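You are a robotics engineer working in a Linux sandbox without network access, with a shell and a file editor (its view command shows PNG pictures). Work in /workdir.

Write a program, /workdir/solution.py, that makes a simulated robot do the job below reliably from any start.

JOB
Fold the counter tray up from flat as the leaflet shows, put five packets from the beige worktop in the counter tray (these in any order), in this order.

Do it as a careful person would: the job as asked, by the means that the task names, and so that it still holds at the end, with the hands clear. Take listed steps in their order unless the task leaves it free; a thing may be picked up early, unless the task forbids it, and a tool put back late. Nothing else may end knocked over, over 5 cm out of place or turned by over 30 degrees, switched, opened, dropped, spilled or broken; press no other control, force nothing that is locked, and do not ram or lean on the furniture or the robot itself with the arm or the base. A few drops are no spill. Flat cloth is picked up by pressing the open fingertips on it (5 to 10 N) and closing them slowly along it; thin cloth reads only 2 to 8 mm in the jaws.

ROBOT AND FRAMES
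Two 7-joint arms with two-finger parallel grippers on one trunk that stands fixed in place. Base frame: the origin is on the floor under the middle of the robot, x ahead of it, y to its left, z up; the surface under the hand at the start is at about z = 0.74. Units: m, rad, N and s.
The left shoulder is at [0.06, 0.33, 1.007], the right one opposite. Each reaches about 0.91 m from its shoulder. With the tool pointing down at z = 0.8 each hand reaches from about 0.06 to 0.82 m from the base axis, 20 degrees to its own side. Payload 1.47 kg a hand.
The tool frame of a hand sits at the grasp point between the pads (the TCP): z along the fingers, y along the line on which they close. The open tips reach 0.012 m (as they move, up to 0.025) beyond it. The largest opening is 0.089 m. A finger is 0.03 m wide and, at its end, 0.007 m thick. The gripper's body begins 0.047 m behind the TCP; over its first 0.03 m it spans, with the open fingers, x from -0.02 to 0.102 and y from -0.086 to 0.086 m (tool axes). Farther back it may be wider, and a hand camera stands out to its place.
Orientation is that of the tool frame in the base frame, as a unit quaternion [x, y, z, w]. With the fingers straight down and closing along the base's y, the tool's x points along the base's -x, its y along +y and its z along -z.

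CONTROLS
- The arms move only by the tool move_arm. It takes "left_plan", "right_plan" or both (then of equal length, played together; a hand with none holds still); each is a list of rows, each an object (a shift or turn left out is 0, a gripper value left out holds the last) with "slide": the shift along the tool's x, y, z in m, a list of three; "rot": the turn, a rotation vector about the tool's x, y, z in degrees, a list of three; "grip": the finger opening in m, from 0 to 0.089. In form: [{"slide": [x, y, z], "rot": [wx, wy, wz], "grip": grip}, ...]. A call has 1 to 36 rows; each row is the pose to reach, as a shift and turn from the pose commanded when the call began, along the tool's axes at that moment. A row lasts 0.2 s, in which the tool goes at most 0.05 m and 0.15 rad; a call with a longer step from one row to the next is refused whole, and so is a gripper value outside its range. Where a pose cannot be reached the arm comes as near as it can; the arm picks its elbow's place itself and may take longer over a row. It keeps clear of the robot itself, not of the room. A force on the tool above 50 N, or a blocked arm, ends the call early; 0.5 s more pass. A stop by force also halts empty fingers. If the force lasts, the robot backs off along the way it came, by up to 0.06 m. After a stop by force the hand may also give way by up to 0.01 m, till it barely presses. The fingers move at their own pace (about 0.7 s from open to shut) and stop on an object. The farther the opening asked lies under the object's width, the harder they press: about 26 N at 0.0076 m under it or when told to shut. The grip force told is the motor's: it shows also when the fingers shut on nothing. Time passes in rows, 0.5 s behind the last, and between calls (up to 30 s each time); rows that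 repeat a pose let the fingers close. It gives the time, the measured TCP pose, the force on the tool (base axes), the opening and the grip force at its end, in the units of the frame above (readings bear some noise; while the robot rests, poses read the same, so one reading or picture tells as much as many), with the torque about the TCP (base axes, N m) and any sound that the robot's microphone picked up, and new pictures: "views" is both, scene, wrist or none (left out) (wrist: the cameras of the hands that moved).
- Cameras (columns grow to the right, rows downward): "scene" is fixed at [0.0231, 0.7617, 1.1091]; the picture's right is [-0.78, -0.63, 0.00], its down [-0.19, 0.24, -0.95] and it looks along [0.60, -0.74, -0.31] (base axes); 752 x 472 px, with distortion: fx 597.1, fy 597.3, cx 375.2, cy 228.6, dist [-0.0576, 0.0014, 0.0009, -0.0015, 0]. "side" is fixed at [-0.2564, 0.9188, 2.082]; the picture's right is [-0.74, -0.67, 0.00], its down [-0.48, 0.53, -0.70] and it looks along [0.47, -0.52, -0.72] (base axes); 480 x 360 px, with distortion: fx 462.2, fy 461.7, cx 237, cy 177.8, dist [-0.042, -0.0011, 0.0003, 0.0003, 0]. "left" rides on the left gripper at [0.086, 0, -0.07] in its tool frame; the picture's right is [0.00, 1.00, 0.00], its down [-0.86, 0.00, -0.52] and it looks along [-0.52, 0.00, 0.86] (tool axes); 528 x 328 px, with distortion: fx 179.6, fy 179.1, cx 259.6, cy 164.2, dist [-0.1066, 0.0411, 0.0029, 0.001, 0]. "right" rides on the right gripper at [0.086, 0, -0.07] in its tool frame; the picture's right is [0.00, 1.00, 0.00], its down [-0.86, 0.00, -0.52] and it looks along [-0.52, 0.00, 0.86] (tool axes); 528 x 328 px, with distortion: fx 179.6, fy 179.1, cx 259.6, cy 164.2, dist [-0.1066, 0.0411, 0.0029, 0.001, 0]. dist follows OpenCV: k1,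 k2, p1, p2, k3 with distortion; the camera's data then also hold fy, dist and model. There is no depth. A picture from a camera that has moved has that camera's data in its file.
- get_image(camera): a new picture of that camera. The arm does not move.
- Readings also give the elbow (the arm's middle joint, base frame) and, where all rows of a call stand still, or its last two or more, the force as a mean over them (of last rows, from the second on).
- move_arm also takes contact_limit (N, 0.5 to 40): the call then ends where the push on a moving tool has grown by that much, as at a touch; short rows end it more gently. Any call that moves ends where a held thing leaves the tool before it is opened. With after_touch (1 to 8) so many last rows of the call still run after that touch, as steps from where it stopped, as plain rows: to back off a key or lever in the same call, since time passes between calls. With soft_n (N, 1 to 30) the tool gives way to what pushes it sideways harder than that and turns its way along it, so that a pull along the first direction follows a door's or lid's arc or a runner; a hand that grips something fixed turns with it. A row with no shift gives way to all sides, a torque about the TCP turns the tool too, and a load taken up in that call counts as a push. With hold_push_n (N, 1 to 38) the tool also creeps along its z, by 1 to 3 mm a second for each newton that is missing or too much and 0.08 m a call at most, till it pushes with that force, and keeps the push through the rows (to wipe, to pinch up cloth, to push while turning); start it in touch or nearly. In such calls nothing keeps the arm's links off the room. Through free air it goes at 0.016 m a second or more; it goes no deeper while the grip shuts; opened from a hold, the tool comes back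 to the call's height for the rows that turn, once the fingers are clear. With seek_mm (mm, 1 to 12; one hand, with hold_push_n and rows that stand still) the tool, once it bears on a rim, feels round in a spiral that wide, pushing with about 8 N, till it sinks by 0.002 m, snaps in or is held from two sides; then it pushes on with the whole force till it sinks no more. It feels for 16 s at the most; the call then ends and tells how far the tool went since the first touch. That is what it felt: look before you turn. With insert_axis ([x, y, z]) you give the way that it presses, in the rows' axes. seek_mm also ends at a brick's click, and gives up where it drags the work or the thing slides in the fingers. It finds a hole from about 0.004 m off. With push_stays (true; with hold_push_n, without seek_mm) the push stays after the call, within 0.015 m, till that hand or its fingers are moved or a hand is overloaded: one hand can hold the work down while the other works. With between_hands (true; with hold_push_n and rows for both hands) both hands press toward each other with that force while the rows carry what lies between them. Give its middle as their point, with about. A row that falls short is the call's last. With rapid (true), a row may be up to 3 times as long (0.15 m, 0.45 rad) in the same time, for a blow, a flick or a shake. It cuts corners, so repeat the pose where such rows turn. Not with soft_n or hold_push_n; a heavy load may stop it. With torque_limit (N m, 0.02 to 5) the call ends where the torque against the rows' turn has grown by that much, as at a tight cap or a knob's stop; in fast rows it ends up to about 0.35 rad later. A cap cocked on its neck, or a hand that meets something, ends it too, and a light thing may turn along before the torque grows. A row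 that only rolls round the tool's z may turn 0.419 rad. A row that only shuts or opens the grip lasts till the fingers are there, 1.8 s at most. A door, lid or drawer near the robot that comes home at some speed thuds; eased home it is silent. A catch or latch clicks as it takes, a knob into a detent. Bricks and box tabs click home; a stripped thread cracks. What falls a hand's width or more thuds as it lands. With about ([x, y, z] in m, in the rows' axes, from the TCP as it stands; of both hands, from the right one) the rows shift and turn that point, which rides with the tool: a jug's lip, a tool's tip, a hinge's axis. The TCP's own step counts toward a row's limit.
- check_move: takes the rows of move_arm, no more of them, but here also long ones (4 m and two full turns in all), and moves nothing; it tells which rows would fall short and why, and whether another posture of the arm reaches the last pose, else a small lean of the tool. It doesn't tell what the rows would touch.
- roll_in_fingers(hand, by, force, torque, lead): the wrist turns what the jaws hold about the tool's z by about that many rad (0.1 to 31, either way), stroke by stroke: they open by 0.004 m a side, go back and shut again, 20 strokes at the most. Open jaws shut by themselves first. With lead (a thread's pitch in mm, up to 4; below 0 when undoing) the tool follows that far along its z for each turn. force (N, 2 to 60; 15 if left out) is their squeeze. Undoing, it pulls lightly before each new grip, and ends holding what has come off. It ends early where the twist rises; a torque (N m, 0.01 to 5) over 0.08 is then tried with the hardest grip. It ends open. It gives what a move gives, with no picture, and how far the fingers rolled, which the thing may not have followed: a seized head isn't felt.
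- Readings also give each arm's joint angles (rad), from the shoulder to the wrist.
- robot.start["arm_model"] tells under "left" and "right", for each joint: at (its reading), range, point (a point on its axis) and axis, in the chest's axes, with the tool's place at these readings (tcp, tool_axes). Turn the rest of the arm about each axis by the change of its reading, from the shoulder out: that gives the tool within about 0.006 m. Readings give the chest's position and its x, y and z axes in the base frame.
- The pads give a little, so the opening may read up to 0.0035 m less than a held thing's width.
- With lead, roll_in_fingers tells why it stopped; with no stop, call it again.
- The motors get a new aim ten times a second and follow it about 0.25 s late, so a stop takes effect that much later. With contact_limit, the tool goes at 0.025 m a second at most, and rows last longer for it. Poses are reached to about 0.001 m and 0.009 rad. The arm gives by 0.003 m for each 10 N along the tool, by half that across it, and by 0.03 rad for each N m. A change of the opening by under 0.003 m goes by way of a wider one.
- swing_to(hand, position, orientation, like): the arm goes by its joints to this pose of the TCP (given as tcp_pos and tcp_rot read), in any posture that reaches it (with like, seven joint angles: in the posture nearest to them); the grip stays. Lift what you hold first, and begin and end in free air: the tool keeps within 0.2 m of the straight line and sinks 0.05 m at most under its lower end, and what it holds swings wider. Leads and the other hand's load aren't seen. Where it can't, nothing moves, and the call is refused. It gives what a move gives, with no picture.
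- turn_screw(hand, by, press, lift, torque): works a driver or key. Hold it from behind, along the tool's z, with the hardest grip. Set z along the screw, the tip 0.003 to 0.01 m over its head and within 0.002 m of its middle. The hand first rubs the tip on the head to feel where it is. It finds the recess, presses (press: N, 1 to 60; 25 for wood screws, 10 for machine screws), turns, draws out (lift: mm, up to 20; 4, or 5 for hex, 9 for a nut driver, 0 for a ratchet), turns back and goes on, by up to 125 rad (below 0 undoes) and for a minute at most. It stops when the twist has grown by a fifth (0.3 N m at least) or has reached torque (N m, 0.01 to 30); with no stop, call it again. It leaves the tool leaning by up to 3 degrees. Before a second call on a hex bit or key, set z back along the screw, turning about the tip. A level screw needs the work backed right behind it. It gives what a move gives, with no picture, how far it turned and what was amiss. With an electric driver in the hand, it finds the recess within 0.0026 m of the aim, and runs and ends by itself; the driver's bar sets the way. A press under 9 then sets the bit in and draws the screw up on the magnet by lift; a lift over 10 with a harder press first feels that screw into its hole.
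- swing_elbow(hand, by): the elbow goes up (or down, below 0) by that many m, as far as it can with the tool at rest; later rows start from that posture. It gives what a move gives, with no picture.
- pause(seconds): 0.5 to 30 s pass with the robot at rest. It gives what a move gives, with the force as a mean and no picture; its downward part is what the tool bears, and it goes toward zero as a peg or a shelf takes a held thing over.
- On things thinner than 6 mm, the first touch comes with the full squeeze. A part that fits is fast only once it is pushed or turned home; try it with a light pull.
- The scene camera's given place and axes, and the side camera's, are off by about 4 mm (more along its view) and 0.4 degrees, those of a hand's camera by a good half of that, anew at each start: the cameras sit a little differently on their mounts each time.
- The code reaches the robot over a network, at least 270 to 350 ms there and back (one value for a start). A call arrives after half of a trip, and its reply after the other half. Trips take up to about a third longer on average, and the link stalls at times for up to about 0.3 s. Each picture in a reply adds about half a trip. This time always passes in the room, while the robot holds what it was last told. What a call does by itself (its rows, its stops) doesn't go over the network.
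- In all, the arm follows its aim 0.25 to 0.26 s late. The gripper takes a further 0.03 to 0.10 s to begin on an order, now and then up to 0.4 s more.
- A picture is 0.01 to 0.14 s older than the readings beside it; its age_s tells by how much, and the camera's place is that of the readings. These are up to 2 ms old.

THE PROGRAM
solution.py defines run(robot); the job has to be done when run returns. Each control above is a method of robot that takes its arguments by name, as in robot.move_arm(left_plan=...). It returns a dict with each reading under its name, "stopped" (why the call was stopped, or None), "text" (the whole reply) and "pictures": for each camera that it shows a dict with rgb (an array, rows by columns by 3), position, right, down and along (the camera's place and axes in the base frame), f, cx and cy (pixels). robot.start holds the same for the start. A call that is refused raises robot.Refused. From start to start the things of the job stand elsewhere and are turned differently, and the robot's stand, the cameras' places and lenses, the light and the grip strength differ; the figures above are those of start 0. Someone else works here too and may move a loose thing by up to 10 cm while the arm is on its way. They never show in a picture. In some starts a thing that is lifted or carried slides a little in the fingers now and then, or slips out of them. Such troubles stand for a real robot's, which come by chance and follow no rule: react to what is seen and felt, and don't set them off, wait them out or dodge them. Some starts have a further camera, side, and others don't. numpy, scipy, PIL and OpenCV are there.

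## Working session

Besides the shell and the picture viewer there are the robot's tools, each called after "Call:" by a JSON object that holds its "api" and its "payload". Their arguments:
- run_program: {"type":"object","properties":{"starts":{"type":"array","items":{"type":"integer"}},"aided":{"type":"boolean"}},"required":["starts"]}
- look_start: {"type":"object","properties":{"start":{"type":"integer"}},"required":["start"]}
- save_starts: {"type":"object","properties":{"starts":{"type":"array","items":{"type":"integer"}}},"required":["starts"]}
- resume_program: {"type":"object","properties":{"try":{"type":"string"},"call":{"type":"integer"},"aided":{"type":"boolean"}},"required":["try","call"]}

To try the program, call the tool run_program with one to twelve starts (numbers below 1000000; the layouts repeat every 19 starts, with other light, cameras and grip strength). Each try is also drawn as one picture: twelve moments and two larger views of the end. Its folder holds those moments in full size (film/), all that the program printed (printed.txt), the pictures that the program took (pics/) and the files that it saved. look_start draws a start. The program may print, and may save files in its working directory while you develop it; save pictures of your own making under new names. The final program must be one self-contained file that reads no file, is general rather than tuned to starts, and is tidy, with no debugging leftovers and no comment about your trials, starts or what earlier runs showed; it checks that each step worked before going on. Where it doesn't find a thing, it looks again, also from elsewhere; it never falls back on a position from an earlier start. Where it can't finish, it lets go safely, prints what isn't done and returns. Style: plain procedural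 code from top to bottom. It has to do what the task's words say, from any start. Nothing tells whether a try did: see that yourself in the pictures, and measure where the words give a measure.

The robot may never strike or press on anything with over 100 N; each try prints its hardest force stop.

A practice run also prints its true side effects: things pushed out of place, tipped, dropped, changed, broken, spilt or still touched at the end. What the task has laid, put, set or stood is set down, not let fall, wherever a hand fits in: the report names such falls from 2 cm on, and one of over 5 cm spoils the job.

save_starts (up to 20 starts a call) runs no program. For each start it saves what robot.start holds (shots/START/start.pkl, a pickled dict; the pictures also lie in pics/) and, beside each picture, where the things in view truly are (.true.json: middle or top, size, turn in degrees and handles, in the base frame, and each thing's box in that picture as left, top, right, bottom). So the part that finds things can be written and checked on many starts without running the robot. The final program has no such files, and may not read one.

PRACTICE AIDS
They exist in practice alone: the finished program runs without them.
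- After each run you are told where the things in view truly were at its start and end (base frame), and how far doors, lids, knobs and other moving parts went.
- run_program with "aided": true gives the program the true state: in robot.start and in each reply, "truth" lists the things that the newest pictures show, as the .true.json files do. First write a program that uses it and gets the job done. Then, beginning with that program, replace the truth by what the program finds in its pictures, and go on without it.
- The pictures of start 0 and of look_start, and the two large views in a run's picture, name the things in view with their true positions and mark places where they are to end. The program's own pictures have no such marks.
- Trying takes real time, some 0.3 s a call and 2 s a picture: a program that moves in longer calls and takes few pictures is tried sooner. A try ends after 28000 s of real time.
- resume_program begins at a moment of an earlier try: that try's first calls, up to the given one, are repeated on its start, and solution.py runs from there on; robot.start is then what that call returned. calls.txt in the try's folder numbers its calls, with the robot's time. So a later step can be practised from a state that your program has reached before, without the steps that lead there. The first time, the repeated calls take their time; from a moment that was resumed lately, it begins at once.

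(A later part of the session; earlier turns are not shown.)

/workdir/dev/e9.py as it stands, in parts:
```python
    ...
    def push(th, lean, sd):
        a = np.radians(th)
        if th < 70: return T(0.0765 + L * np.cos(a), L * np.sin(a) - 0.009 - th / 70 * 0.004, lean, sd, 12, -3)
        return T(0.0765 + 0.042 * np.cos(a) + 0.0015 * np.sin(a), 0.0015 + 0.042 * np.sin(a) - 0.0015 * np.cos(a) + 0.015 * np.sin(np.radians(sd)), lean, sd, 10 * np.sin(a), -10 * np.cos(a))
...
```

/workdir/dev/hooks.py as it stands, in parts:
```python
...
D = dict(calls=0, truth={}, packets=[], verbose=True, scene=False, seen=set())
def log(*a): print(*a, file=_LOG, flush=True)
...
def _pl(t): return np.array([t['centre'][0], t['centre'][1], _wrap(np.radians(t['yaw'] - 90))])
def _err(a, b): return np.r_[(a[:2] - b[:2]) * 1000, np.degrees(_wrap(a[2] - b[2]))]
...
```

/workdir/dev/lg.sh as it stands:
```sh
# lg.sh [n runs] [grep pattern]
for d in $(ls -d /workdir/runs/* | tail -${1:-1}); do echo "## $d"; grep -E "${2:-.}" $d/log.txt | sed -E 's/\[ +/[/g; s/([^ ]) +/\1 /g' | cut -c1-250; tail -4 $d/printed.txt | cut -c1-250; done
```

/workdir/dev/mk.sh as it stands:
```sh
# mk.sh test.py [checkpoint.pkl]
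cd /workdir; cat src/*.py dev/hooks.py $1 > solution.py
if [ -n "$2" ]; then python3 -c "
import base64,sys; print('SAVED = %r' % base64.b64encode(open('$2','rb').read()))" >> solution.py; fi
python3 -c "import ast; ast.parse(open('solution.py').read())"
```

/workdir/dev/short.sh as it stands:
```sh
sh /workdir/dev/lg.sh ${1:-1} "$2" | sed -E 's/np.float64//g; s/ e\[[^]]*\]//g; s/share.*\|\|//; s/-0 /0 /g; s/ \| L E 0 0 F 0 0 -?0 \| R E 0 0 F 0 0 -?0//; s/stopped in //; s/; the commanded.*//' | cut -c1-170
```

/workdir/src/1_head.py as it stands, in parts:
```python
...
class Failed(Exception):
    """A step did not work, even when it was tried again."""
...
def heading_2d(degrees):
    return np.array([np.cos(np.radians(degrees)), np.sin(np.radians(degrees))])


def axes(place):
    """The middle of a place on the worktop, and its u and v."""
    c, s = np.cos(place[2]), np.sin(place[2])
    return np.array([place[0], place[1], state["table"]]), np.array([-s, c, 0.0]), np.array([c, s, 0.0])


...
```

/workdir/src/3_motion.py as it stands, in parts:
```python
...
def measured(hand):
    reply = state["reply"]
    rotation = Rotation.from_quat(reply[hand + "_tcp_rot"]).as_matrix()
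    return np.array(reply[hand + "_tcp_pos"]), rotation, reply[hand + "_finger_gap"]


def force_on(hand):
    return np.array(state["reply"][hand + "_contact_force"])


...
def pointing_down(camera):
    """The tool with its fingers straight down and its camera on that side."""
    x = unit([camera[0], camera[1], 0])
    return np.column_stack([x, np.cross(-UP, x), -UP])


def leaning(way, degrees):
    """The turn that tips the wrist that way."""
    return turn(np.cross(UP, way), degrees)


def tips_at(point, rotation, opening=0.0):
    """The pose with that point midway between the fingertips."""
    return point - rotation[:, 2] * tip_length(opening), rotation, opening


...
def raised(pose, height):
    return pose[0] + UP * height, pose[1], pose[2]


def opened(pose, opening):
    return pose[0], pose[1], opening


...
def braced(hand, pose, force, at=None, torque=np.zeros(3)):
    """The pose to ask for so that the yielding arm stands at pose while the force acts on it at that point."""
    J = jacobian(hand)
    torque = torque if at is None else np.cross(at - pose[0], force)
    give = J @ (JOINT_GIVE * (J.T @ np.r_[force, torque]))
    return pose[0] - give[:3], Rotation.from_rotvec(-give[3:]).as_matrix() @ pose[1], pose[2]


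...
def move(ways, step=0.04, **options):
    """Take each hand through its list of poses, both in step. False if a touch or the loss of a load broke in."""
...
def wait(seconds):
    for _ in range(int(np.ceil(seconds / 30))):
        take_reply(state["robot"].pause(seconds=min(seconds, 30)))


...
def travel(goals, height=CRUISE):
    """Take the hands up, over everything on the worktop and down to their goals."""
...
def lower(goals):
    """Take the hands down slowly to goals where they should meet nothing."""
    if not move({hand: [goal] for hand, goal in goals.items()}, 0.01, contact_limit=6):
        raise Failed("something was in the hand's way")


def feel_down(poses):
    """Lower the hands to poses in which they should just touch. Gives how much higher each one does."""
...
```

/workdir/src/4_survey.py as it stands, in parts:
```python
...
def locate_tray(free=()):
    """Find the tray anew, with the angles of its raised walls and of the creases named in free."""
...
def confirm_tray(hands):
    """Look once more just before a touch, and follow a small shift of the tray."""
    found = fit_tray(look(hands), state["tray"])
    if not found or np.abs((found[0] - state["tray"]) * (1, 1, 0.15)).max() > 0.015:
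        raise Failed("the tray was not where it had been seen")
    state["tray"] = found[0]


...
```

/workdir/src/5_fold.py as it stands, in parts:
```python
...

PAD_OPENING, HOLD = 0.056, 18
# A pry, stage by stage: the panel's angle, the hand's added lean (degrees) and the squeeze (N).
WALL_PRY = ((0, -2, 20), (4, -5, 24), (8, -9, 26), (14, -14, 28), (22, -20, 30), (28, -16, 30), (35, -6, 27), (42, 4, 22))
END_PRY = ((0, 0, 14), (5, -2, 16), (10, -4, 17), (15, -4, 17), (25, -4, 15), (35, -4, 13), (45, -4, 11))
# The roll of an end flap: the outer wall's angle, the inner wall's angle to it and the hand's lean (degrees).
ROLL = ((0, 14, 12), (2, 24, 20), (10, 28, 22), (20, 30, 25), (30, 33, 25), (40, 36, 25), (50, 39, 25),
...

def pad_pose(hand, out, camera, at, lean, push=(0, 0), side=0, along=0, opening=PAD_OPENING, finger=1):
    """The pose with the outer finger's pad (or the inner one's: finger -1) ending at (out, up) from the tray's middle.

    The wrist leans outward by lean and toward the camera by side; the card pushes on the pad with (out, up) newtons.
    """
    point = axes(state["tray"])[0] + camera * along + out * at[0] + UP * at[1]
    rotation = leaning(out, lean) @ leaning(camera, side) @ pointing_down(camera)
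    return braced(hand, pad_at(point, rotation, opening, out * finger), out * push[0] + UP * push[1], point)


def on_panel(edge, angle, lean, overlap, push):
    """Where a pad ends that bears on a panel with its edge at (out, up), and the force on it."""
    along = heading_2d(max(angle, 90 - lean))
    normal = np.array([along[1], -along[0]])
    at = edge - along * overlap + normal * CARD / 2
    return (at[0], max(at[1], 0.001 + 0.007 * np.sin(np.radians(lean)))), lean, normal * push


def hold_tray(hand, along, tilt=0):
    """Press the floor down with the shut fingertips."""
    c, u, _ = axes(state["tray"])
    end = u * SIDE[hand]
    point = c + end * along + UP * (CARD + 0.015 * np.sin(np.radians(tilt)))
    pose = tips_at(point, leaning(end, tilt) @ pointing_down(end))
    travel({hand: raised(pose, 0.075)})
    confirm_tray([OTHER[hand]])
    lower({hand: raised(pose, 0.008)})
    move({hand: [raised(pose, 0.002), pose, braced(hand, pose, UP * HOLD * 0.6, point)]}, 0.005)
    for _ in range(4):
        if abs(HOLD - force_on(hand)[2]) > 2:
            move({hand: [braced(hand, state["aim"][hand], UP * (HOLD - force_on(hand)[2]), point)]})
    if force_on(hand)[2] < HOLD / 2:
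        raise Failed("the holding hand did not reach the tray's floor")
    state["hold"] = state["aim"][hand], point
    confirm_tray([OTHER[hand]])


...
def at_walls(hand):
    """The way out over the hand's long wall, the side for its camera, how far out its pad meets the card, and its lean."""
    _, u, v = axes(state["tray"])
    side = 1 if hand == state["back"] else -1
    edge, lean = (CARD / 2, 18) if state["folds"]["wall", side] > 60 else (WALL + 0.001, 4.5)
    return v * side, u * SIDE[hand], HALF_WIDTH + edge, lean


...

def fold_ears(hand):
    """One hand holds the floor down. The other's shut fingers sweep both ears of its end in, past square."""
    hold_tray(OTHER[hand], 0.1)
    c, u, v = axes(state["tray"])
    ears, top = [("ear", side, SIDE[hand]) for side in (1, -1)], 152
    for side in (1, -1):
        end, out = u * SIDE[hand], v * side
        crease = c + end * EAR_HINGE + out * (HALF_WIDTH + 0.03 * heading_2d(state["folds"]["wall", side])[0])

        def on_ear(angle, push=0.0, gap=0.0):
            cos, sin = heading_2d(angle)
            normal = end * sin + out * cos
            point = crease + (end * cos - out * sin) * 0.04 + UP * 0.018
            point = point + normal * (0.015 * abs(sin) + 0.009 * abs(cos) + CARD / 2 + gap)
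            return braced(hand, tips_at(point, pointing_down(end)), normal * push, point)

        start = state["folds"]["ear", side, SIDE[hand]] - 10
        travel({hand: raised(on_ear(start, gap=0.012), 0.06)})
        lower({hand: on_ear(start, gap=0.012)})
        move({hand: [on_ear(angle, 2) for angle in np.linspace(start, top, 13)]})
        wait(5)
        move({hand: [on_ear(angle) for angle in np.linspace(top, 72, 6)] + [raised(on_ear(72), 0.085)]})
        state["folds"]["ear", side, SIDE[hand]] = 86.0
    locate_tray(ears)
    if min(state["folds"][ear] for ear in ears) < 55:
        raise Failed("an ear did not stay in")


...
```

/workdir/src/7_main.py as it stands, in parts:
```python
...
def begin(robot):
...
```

Call:
{"api": "resume_program", "payload": {"try": "073_start3", "call": 54, "aided": true}}

```text
start 3: the program ran to its end; ended at 684 s after 269 calls; force stops 14, the hardest at 50 N; side effects: none; picture: runs/082_start3/film.png
truly, at the start (base frame, m): counter tray middle [0.597, 0.04, 0.741], turned -113.0 degrees; packet middle [0.455, 0.416, 0.76], turned -97.0 degrees; counter tray inside top [0.6, 0.039, 0.743], turned -113.0 degrees; packet middle [0.553, 0.356, 0.76], turned -106.0 degrees; packet middle [0.565, -0.295, 0.76], turned -85.0 degrees; packet middle [0.472, -0.268, 0.76], turned -111.0 degrees; packet middle [0.695, 0.38, 0.76], turned -88.0 degrees; counter tray left front ear middle [0.574, 0.25, 0.741], turned to 0.0 degrees (shut 90.0, open 0.0); counter tray left inner wall middle [0.689, 0.261, 0.741], turned to 0.0 degrees (shut 90.0, open 0.0); counter tray left wall top middle [0.677, 0.234, 0.741], turned to 0.0 degrees (shut 90.0, open 0.0); counter tray left outer wall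 middle [0.666, 0.206, 0.741], turned to 0.0 degrees (shut 90.0, open 0.0); counter tray right front ear middle [0.432, -0.091, 0.741], turned to 0.0 degrees (shut 90.0, open 0.0); counter tray front wall middle [0.501, 0.08, 0.741], turned to 0.0 degrees (shut 90.0, open 0.0); counter tray right outer wall middle [0.527, -0.126, 0.741], turned to 0.0 degrees (shut 90.0, open 0.0); counter tray right wall top middle [0.516, -0.153, 0.741], turned to 0.0 degrees (shut 90.0, open 0.0); counter tray right inner wall middle [0.505, -0.181, 0.741], turned to 0.0 degrees (shut 90.0, open 0.0)
truly, at the end (base frame, m): counter tray middle [0.42, 0.107, 0.741], turned -106.0 degrees; packet middle [0.566, -0.323, 0.76], turned -86.0 degrees; counter tray inside top [0.424, 0.105, 0.743], turned -106.0 degrees; packet middle [0.443, -0.341, 0.76], turned -111.0 degrees; packet middle [0.455, 0.416, 0.76], turned -97.0 degrees; packet middle [0.695, 0.38, 0.76], turned -88.0 degrees; packet middle [0.557, 0.368, 0.76], turned -108.0 degrees; counter tray front wall middle [0.321, 0.136, 0.742], turned to 0.3 degrees (shut 90.0, open 0.0); counter tray right back ear middle [0.465, -0.099, 0.742], turned to 0.2 degrees (shut 90.0, open 0.0); counter tray left front ear middle [0.375, 0.312, 0.742], turned to 0.2 degrees (shut 90.0, open 0.0); counter tray right wall top middle [0.361, -0.095, 0.742], turned to -0.0 degrees (shut 90.0, open 0.0); counter tray right inner wall middle [0.352, -0.123, 0.742], turned to 0.0 degrees (shut 90.0, open 0.0); counter tray right outer wall middle [0.369, -0.066, 0.742], turned to 0.0 degrees (shut 90.0, open 0.0); counter tray right front ear middle [0.27, -0.041, 0.742], turned to -0.1 degrees (shut 90.0, open 0.0); counter tray left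 outer wall middle [0.471, 0.279, 0.742], turned to 0.1 degrees (shut 90.0, open 0.0); counter tray left wall top middle [0.48, 0.308, 0.742], turned to -0.0 degrees (shut 90.0, open 0.0)
truly, parts that move: counter tray left front ear turns from 90 (shut) to 0 (open) degrees: 0 at the start, 0 to 0.3 on the way, 0.2 at the end; counter tray left inner wall turns from 90 (shut) to 0 (open) degrees: 0 at the start, 0 to 0 on the way, -0 at the end; counter tray left wall top turns from 90 (shut) to 0 (open) degrees: 0 at the start, 0 to 0 on the way, -0 at the end; counter tray left outer wall turns from 90 (shut) to 0 (open) degrees: 0 at the start, 0 to 0.7 on the way, 0.1 at the end; counter tray right front ear turns from 90 (shut) to 0 (open) degrees: 0 at the start, -0.1 to 0.2 on the way, -0.1 at the end; counter tray front wall turns from 90 (shut) to 0 (open) degrees: 0 at the start, 0 to 0.3 on the way, 0.3 at the end; counter tray right outer wall turns from 90 (shut) to 0 (open) degrees: 0 at the start, 0 to 0.3 on the way, 0 at the end; counter tray right wall top turns from 90 (shut) to 0 (open) degrees: 0 at the start, 0 to 0 on the way, -0 at the end
```

```bash
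cd /workdir; sh dev/lg.sh 1 'RES'
```

```text
## /workdir/runs/082_start3
RES at [517. 28. -22.]
RES at [498. 39. -21.]
RES at [478. 50. -21.]
RES at [460. 63. -20.]
RES at [434. 82. -20.]
RES at [420. 107. -16.]
RES (30, 0.02, 26, 0, 0) . . A1 . W15 .
RES (30, 0.02, 26, 25, 0) . W16 W4 . . .
RES (30, 0.06, 26, 0, 0.035) A1 A1 W3 . . .
RES (30, 0.1, 0, 0, 0) . W7 W5 W4 . W3
RES (30, 0.02, 26, 0, 0.04) A1 . W6 . W5 .
RES (14, 0.02, 26, 0, 0) . . . . . .
RES (30, 0.02, 26, 0, -0.17, True) . . . . . .
```

```bash
cd /workdir; cat > dev/t.py <<'EOF'
def truth_now():
    state['robot'].get_image(camera='scene')
    state['tray'] = _pl(D['truth']['counter tray'])
def trial(force, along, tilt, roll, opening, side):
    hand = state['back'] if side == 1 else OTHER[state['back']]; holder = OTHER[hand]
    truth_now(); c, u, v = axes(state['tray']); end = u * SIDE[holder]; before = state['tray'].copy()
    R = leaning(-v * side, roll) @ leaning(end, tilt) @ pointing_down(end)
    point = c + end * along + UP * (CARD + 0.015 * abs(R[2, 0]) + (0.007 + opening / 2) * abs(R[2, 1]))
    pose = tips_at(point, R, opening); res = []
    try:
        out, cam, edge, _ = at_walls(hand)
        P = lambda d, up=0.0005: pad_pose(hand, out, cam, (edge + d, up), 4.5, (0, 2), 6, 0.0)
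        travel({holder: raised(pose, 0.012), hand: P(0.006, 0.01)}, 0.04)
        move({holder: [raised(pose, 0.002), pose, braced(holder, pose, UP * force * 0.6, point)], hand: [P(0.006)]}, 0.005)
        for _ in range(2): move({holder: [braced(holder, state["aim"][holder], UP * (force - force_on(holder)[2]), point)]})
        base = state['aim'][holder]
        for f in (6, 10, 14, 18, 22):
            move({holder: [braced(holder, base, -out * f * 0.75, point)] * 3, hand: [pad_pose(hand, out, cam, (edge - f * PAD_GIVE, 0.0), 4.5, (f, 3), 6, 0.0)] * 3}, 0.004)
            res.append('%.0f/%.0f/%.0f' % (force_on(hand) @ out, -force_on(holder) @ out, force_on(holder)[2]))
        move({holder: [base], hand: [P(0.008)]})
        truth_now(); res.append(_err(state['tray'], before))
    except Failed as e:
        res.append('STOP')
    for _ in range(3):
        try: move({h: [opened(measured(h), state['aim'][h][2])] * 2 + [raised(opened(measured(h), state['aim'][h][2]), 0.02)] for h in HANDS}); break
        except Failed: res += 'r'
    log('RES', (force, along, tilt, roll, opening, side), *res)
def run(robot):
    begin(robot); D['verbose'] = False
    for a in ((14, .022, 26, 0, 0), (14, .06, 0, 0, 0), (14, .03, 26, 12, 0), (14, .03, 26, -12, 0), (14, .03, 26, 0, 0.02), (14, .03, 26, 12, 0.02), (14, .06, 0, 15, 0.0)):
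        for side in (1, -1): trial(*a, side)
EOF
sh dev/mk.sh dev/t.py runs/073_start3/cp_54.pkl
```

```text
(no output)
```

Call:
{"api": "resume_program", "payload": {"try": "073_start3", "call": 54, "aided": true}}

```text
start 3: the program ran to its end; ended at 363 s after 186 calls; force stops 0; side effects: none; picture: runs/083_start3/film.png
truly, at the start (base frame, m): counter tray middle [0.597, 0.04, 0.741], turned -113.0 degrees; packet middle [0.455, 0.416, 0.76], turned -97.0 degrees; counter tray inside top [0.6, 0.039, 0.743], turned -113.0 degrees; packet middle [0.553, 0.356, 0.76], turned -106.0 degrees; packet middle [0.565, -0.295, 0.76], turned -85.0 degrees; packet middle [0.472, -0.268, 0.76], turned -111.0 degrees; packet middle [0.695, 0.38, 0.76], turned -88.0 degrees; counter tray left front ear middle [0.574, 0.25, 0.741], turned to 0.0 degrees (shut 90.0, open 0.0); counter tray left inner wall middle [0.689, 0.261, 0.741], turned to 0.0 degrees (shut 90.0, open 0.0); counter tray left wall top middle [0.677, 0.234, 0.741], turned to 0.0 degrees (shut 90.0, open 0.0); counter tray left outer wall middle [0.666, 0.206, 0.741], turned to 0.0 degrees (shut 90.0, open 0.0); counter tray right front ear middle [0.432, -0.091, 0.741], turned to 0.0 degrees (shut 90.0, open 0.0); counter tray front wall middle [0.501, 0.08, 0.741], turned to 0.0 degrees (shut 90.0, open 0.0); counter tray right outer wall middle [0.527, -0.126, 0.741], turned to 0.0 degrees (shut 90.0, open 0.0); counter tray right wall top middle [0.516, -0.153, 0.741], turned to 0.0 degrees (shut 90.0, open 0.0); counter tray right inner wall middle [0.505, -0.181, 0.741], turned to 0.0 degrees (shut 90.0, open 0.0)
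truly, at the end (base frame, m): counter tray middle [0.501, 0.037, 0.741], turned -121.0 degrees; packet middle [0.566, -0.323, 0.76], turned -86.0 degrees; counter tray inside top [0.504, 0.035, 0.743], turned -121.0 degrees; packet middle [0.443, -0.341, 0.76], turned -111.0 degrees; packet middle [0.455, 0.416, 0.76], turned -97.0 degrees; packet middle [0.695, 0.38, 0.76], turned -88.0 degrees; packet middle [0.553, 0.356, 0.76], turned -106.0 degrees; counter tray front wall middle [0.413, 0.091, 0.742], turned to 1.0 degrees (shut 90.0, open 0.0); counter tray back wall middle [0.589, -0.016, 0.742], turned to 0.0 degrees (shut 90.0, open 0.0); counter tray right outer wall middle [0.407, -0.117, 0.742], turned to 0.1 degrees (shut 90.0, open 0.0); counter tray right wall top middle [0.392, -0.142, 0.742], turned to -0.0 degrees (shut 90.0, open 0.0); counter tray right back ear middle [0.492, -0.173, 0.742], turned to 0.3 degrees (shut 90.0, open 0.0); counter tray right front ear middle [0.318, -0.067, 0.742], turned to 0.1 degrees (shut 90.0, open 0.0); counter tray right inner wall middle [0.377, -0.167, 0.742], turned to 0.0 degrees (shut 90.0, open 0.0); counter tray left front ear middle [0.51, 0.248, 0.742], turned to 0.2 degrees (shut 90.0, open 0.0); counter tray left outer wall middle [0.594, 0.191, 0.742], turned to 0.1 degrees (shut 90.0, open 0.0)
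truly, parts that move: counter tray left front ear turns from 90 (shut) to 0 (open) degrees: 0 at the start, 0 to 0.3 on the way, 0.2 at the end; counter tray left inner wall turns from 90 (shut) to 0 (open) degrees: 0 at the start, 0 to 0 on the way, -0 at the end; counter tray left wall top turns from 90 (shut) to 0 (open) degrees: 0 at the start, 0 to 0 on the way, -0 at the end; counter tray left outer wall turns from 90 (shut) to 0 (open) degrees: 0 at the start, 0 to 0.3 on the way, 0.1 at the end; counter tray right front ear turns from 90 (shut) to 0 (open) degrees: 0 at the start, 0 to 0.2 on the way, 0.1 at the end; counter tray front wall turns from 90 (shut) to 0 (open) degrees: 0 at the start, 0 to 1.6 on the way, 1 at the end; counter tray right outer wall turns from 90 (shut) to 0 (open) degrees: 0 at the start, 0 to 0.3 on the way, 0.1 at the end; counter tray right wall top turns from 90 (shut) to 0 (open) degrees: 0 at the start, 0 to 0 on the way, -0 at the end
```

```bash
cd /workdir; sh dev/lg.sh 1 'RES'
```

```text
## /workdir/runs/083_start3
RES (14, 0.022, 26, 0, 0, 1) 4/2/12 5/3/12 9/6/11 10/4/9 10/3/6 [-5. 5. 0.]
RES (14, 0.022, 26, 0, 0, -1) 5/6/15 8/8/17 12/8/17 13/8/20 18/9/20 [0. 0. 0.]
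RES (14, 0.06, 0, 0, 0, 1) 4/2/15 7/2/14 11/6/13 12/5/12 12/5/9 [-4. 3. -1.]
RES (14, 0.06, 0, 0, 0, -1) 7/4/14 9/6/14 10/6/15 11/8/17 11/8/17 [3. -5. -2.]
RES (14, 0.03, 26, 12, 0, 1) 3/-1/12 5/-1/9 8/1/9 11/4/9 11/3/6 [-5. 6. 0.]
RES (14, 0.03, 26, 12, 0, -1) 5/6/14 8/8/16 12/8/17 12/8/20 11/7/21 [2. -4. -2.]
RES (14, 0.03, 26, -12, 0, 1) 3/2/14 5/5/12 9/5/12 12/6/12 12/4/9 [-5. 6. -1.]
RES (14, 0.03, 26, -12, 0, -1) 5/6/17 9/6/20 11/8/20 14/10/21 16/10/21 [-2. -1. 0.]
RES (14, 0.03, 26, 0, 0.02, 1) 3/1/13 7/3/13 10/3/11 11/5/10 5/0/6 [-6. 7. -1.]
RES (14, 0.03, 26, 0, 0.02, -1) 5/5/15 7/6/14 11/9/18 15/10/17 17/10/18 [0. -1. 0.]
RES (14, 0.03, 26, 12, 0.02, 1) 4/1/8 5/1/6 7/1/6 9/1/5 11/3/6 [-4. 7. 0.]
RES (14, 0.03, 26, 12, 0.02, -1) 11/6/13 15/7/15 16/8/18 14/9/19 18/10/21 [-4. -2. -1.]
RES (14, 0.06, 0, 15, 0.0, 1) 4/-2/12 6/0/12 9/1/11 11/4/11 12/3/8 [-4. 3. -1.]
RES (14, 0.06, 0, 15, 0.0, -1) 5/4/13 8/7/14 10/9/15 13/7/14 13/9/16 [1. -3. 0.]
```

```bash
cd /workdir; python3 - <<'EOF'
import re
s = open('src/5_fold.py').read()
s = s.replace('PAD_OPENING, HOLD = 0.056, 18', 'PAD_OPENING, NARROW, HOLD = 0.056, 0.03, 13')
a = s.index('def hold_tray('); b = s.index('def fold_ears(')
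s = s[:a] + '''def hold_tray(hand):
    """Press the floor down with the shut fingertips, at the hand's own end."""
    c, u, _ = axes(state["tray"])
    point = c + u * SIDE[hand] * 0.1 + UP * CARD
    pose = tips_at(point, pointing_down(u * SIDE[hand]))
    travel({hand: raised(pose, 0.075)})
    confirm_tray([OTHER[hand]])
    lower({hand: raised(pose, 0.008)})
    move({hand: [raised(pose, 0.002), pose, braced(hand, pose, UP * HOLD * 0.6, point)]}, 0.005)
    for _ in range(4):
        if abs(HOLD - force_on(hand)[2]) > 1.5:
            move({hand: [braced(hand, state["aim"][hand], UP * (HOLD - force_on(hand)[2]), point)]})
    if force_on(hand)[2] < HOLD / 2:
        raise Failed("the holding hand did not reach the tray's floor")
    confirm_tray([OTHER[hand]])


def at_walls(hand):
    """The way out over the hand's long wall, the side for its camera, how far out the card ends, its lean and opening."""
    _, u, v = axes(state["tray"])
    side = 1 if hand == state["back"] else -1
    cos, sin = heading_2d(min(state["folds"]["wall", side], 90))
    fingers = (18, NARROW) if state["folds"]["wall", side] > 70 else (4.5, PAD_OPENING)
    return v * side, u * SIDE[hand], HALF_WIDTH + (WALL + 0.001) * cos * (fingers[1] > NARROW) + CARD / 2 * sin, *fingers


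def at_ends(hand):
    """The same for the hand's end."""
    _, u, v = axes(state["tray"])
    rolled = state["folds"]["top", SIDE[hand]] > 45
    return u * SIDE[hand], v, HALF_LENGTH + CARD if rolled else FLAP_EDGE - 0.0005, 4.5, PAD_OPENING


def flank(at, side):
    """Set a pad down on the worktop just outside each of two opposite edges of the card.

    Gives a function for a hand's pose with its pad that far out and up from the edge, under that push and leaning more.
    """
    heights = dict.fromkeys(HANDS, 0.015 * np.sin(np.radians(max(-side, 0))))

    def pose(hand, out=0, up=0, push=(0, 0), more=0):
        way, camera, edge, lean, opening = at(hand)
        return pad_pose(hand, way, camera, (edge + out - push[0] * PAD_GIVE, up + heights[hand]), lean + more, push, side, opening)

    travel({hand: pose(hand, 0.008, 0.09) for hand in HANDS})
    confirm_tray(HANDS)
    lower({hand: pose(hand, 0.008, 0.007) for hand in HANDS})
    for hand, height in feel_down({hand: pose(hand, 0.008) for hand in HANDS}).items():
        heights[hand] += height
    return pose


def pry(hand, at, side, stages):
    """Squeeze the card between two pads and raise one, so that the flat panel there bends up. False if the pad lost it."""
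    def play(part, step):
        move({hand: [pose(hand, *(WALL * heading_2d(angle) - (WALL, 0)), (squeeze, 0.1 * angle if angle else 4), lean) for angle, lean, squeeze in part],
              OTHER[hand]: [pose(OTHER[hand], push=(squeeze, 6)) for _, _, squeeze in part]}, step)

    pose = flank(at, side)
    move({either: [pose(either, 0.008, 0, (0, 3)), pose(either, 0, 0, (2, 3))] for either in HANDS}, 0.004)
    play(stages[:1], 0.004)
    play(stages[1:] + stages[-1:] * 3, 0.04)
    lifted = force_on(hand) @ at(hand)[0] > 3
    angle, lean, _ = stages[-1]
    play([(0.75 * angle, 0.6 * lean, 6), (0.5 * angle, 0.3 * lean, 0)], 0.04)
    move({either: [pose(either, 0.011, 0.014), pose(either, 0.011, 0.07)] for either in HANDS})
    return lifted


def bend_wall(hand, side, dwell):
    """One pad stops the card at its opposite edge. The other bends a long wall well past upright, as card springs back."""
    def sweep(angles, efforts, step, gap=0.0):
        ways = {hand: [], OTHER[hand]: []}
        for angle, effort in zip(angles, efforts):
            overlap, lean, opening, *push = (np.interp(angle, BEND[:, 0], column) for column in BEND.T[1:])
            at = on_panel((HALF_WIDTH + gap, CARD / 2) + WALL * heading_2d(angle), angle, lean, overlap)[0]
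            ways[hand].append(pad_pose(hand, *at_walls(hand)[:2], at, lean, effort * np.array(push), 6, opening))
            ways[OTHER[hand]].append(pose(OTHER[hand], push=(min(effort, 1) * push[0], 5)))
        move(ways, step)

    start, top = state["folds"]["wall", side], BEND[-1, 0]
    pose = flank(at_walls, 6)
    sweep([start], [0], 0.008, 0.008)
    angles = np.linspace(start, top, 14)
    sweep(angles, np.minimum((angles - start) / 25, 1), 0.007)
    for effort in np.linspace(1.2, 2.4, 7):
        if np.linalg.norm(force_on(hand)) < 18:
            sweep([top], [effort], 0.04)
    wait(dwell)
    sweep(np.linspace(top, 78, 7)[1:], (0.4, 0.2, 0, 0, 0, 0), 0.04)
    move({hand: [raised(state["aim"][hand], 0.06)] * 2, OTHER[hand]: [pose(OTHER[hand], 0.008, 0.004), pose(OTHER[hand], 0.008, 0.07)]})
    state["folds"].update({("wall", side): 90.0, ("ear", side, 1): -15.0, ("ear", side, -1): -15.0})
    locate_tray([("ear", side, 1), ("ear", side, -1)])


def fold_wall(side):
    hand = state["back"] if side == 1 else OTHER[state["back"]]
    if state["folds"]["wall", side] < 12:
        pry(hand, at_walls, 6, WALL_PRY[:5])
        pry(hand, at_walls, 6, WALL_PRY)
        state["folds"]["wall", side] = 22.0
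        locate_tray()
    if state["folds"]["wall", side] < 12:
        raise Failed("a long wall stayed flat")
    for dwell in (30, 60, 120):
        bend_wall(hand, side, dwell)
        if state["folds"]["wall", side] > 88:
            return
    if state["folds"]["wall", side] < 78:
        raise Failed("a long wall did not stay up")


''' + s[b:]
s = s.replace('hold_tray(OTHER[hand], 0.1)', 'hold_tray(OTHER[hand])')
s = s.replace('side=0, along=0, opening=PAD_OPENING', 'side=0, opening=PAD_OPENING').replace(' + camera * along + out', ' + out')
s = s.replace('def on_panel(edge, angle, lean, overlap, push):', 'def on_panel(edge, angle, lean, overlap, push=0):')
s = s.replace('# The roll of an end flap', '''# The bend of a long wall: its angle, the pad's overlap (m), the lean, the opening and the push on the pad (out, up).
BEND = np.array([(15, 0.011, 0, PAD_OPENING, 26, 4), (30, 0.012, -5, PAD_OPENING, 22, 4), (45, 0.014, -10, PAD_OPENING, 16, 5),
                 (65, 0.016, -10, PAD_OPENING, 12, 5), (100, 0.014, -10, NARROW, 11, 6), (130, 0.011, 14, NARROW, 10, 8),
                 (148, 0.011, 14, NARROW, 7, 11)])
# The roll of an end flap''')
open('src/5_fold.py', 'w').write(s)
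EOF
cat > dev/t.py <<'EOF'
D['stop_after'] = 9; D['scene'] = True
_p2 = persist
def persist(step, arguments, tries): return _p2(step, arguments, 1)
EOF
sh dev/mk.sh dev/t.py runs/073_start3/cp_54.pkl
```

```text
(no output)
```

Call:
{"api": "resume_program", "payload": {"try": "073_start3", "call": 54, "aided": true}}

```text
start 3: the program ran to its end; ended at 158 s after 49 calls; force stops 0; side effects: none; picture: runs/084_start3/film.png
truly, at the start (base frame, m): counter tray middle [0.597, 0.04, 0.741], turned -113.0 degrees; packet middle [0.455, 0.416, 0.76], turned -97.0 degrees; counter tray inside top [0.6, 0.039, 0.743], turned -113.0 degrees; packet middle [0.553, 0.356, 0.76], turned -106.0 degrees; packet middle [0.565, -0.295, 0.76], turned -85.0 degrees; packet middle [0.472, -0.268, 0.76], turned -111.0 degrees; packet middle [0.695, 0.38, 0.76], turned -88.0 degrees; counter tray left front ear middle [0.574, 0.25, 0.741], turned to 0.0 degrees (shut 90.0, open 0.0); counter tray left inner wall middle [0.689, 0.261, 0.741], turned to 0.0 degrees (shut 90.0, open 0.0); counter tray left wall top middle [0.677, 0.234, 0.741], turned to 0.0 degrees (shut 90.0, open 0.0); counter tray left outer wall middle [0.666, 0.206, 0.741], turned to 0.0 degrees (shut 90.0, open 0.0); counter tray right front ear middle [0.432, -0.091, 0.741], turned to 0.0 degrees (shut 90.0, open 0.0); counter tray front wall middle [0.501, 0.08, 0.741], turned to 0.0 degrees (shut 90.0, open 0.0); counter tray right outer wall middle [0.527, -0.126, 0.741], turned to 0.0 degrees (shut 90.0, open 0.0); counter tray right wall top middle [0.516, -0.153, 0.741], turned to 0.0 degrees (shut 90.0, open 0.0); counter tray right inner wall middle [0.505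, -0.181, 0.741], turned to 0.0 degrees (shut 90.0, open 0.0)
truly, at the end (base frame, m): counter tray middle [0.54, 0.013, 0.742], turned -113.0 degrees; packet middle [0.566, -0.323, 0.76], turned -86.0 degrees; counter tray inside top [0.544, 0.011, 0.743], turned -113.0 degrees; packet middle [0.443, -0.341, 0.76], turned -111.0 degrees; packet middle [0.455, 0.416, 0.76], turned -97.0 degrees; packet middle [0.695, 0.38, 0.76], turned -88.0 degrees; packet middle [0.553, 0.356, 0.76], turned -106.0 degrees; counter tray right outer wall middle [0.47, -0.153, 0.742], turned to 0.0 degrees (shut 90.0, open 0.0); counter tray left outer wall middle [0.611, 0.178, 0.742], turned to 0.0 degrees (shut 90.0, open 0.0); counter tray right wall top middle [0.458, -0.18, 0.742], turned to 0.0 degrees (shut 90.0, open 0.0); counter tray left wall top middle [0.623, 0.206, 0.742], turned to 0.0 degrees (shut 90.0, open 0.0); counter tray left inner wall middle [0.634, 0.233, 0.742], turned to -0.0 degrees (shut 90.0, open 0.0); counter tray right inner wall middle [0.447, -0.208, 0.742], turned to 0.1 degrees (shut 90.0, open 0.0); counter tray left front ear middle [0.519, 0.222, 0.742], turned to 0.1 degrees (shut 90.0, open 0.0); counter tray right front ear middle [0.375, -0.117, 0.742], turned to 0.0 degrees (shut 90.0, open 0.0); counter tray right back ear middle [0.562, -0.197, 0.746], turned to -0.1 degrees (shut 90.0, open 0.0)
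truly, parts that move: counter tray left front ear turns from 90 (shut) to 0 (open) degrees: 0 at the start, 0 to 0.1 on the way, 0.1 at the end; counter tray left inner wall turns from 90 (shut) to 0 (open) degrees: 0 at the start, 0 to 0 on the way, -0 at the end; counter tray left wall top turns from 90 (shut) to 0 (open) degrees: 0 at the start, 0 to 0 on the way, 0 at the end; counter tray left outer wall turns from 90 (shut) to 0 (open) degrees: 0 at the start, 0 to 0.1 on the way, 0 at the end; counter tray right front ear turns from 90 (shut) to 0 (open) degrees: 0 at the start, 0 to 0 on the way, 0 at the end; counter tray front wall turns from 90 (shut) to 0 (open) degrees: 0 at the start, -0.1 to 4.4 on the way, -0 at the end; counter tray right outer wall turns from 90 (shut) to 0 (open) degrees: 0 at the start, 0 to 0.1 on the way, 0 at the end; counter tray right wall top turns from 90 (shut) to 0 (open) degrees: 0 at the start, 0 to 0 on the way, 0 at the end
Stopped: a long wall stayed flat. Not done: fold the far wall up; fold the near wall up; bring the ends within reach; fold the left ears in; fold the right ears in; roll the left end over and lock it; roll the right end over and lock it; put five packets in the tray.
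```

```bash
cd /workdir; sh dev/short.sh 1 'play|STOP|FAIL|==|sweep|located|heard|REACH' | head -80
```

```text
## /workdir/runs/084_start3
   68 play:1 l f[2 -12 0] g58.2/6 | r f[-3 17 10] g58.3/12 W 0 0
   70 play:1 l f[3 -26 1] g60.4/13 | r f[-1 27 6] g59.6/14 W 18 0
      STOP 71 row 2 (right hand): the held thing left the tool
   73 play:1 l f[-2 0 6] g56.3/2 | r f[-1 0 0] g55.9/0 W 6 0
   87 play:1 l f[0 -13 3] g58.2/7 | r f[-2 17 9] g58.4/12 W 6 0
      STOP 88 row 7 (right hand): the held thing left the tool
      STOP 89 row 4 (left hand): the held thing left the tool
   91 play:1 l f[0 0 0] g55.9/0 | r f[0 1 0] g55.7/0 W 10 0
   93 play:1 l f[1 1 4] g56.9/1 | r f[0 0 1] g55.7/0 W 10 0
  located 98 [541 12 -23] err [1.3 -1. -0.1]  W 10 0
FAILED 98 a long wall stayed flat [('fold_wall', 814)] W 10 0
Stopped: a long wall stayed flat. Not done: fold the far wall up; fold the near wall up; bring the ends within reach; fold the left ears in; fold the right ears in; roll 
```

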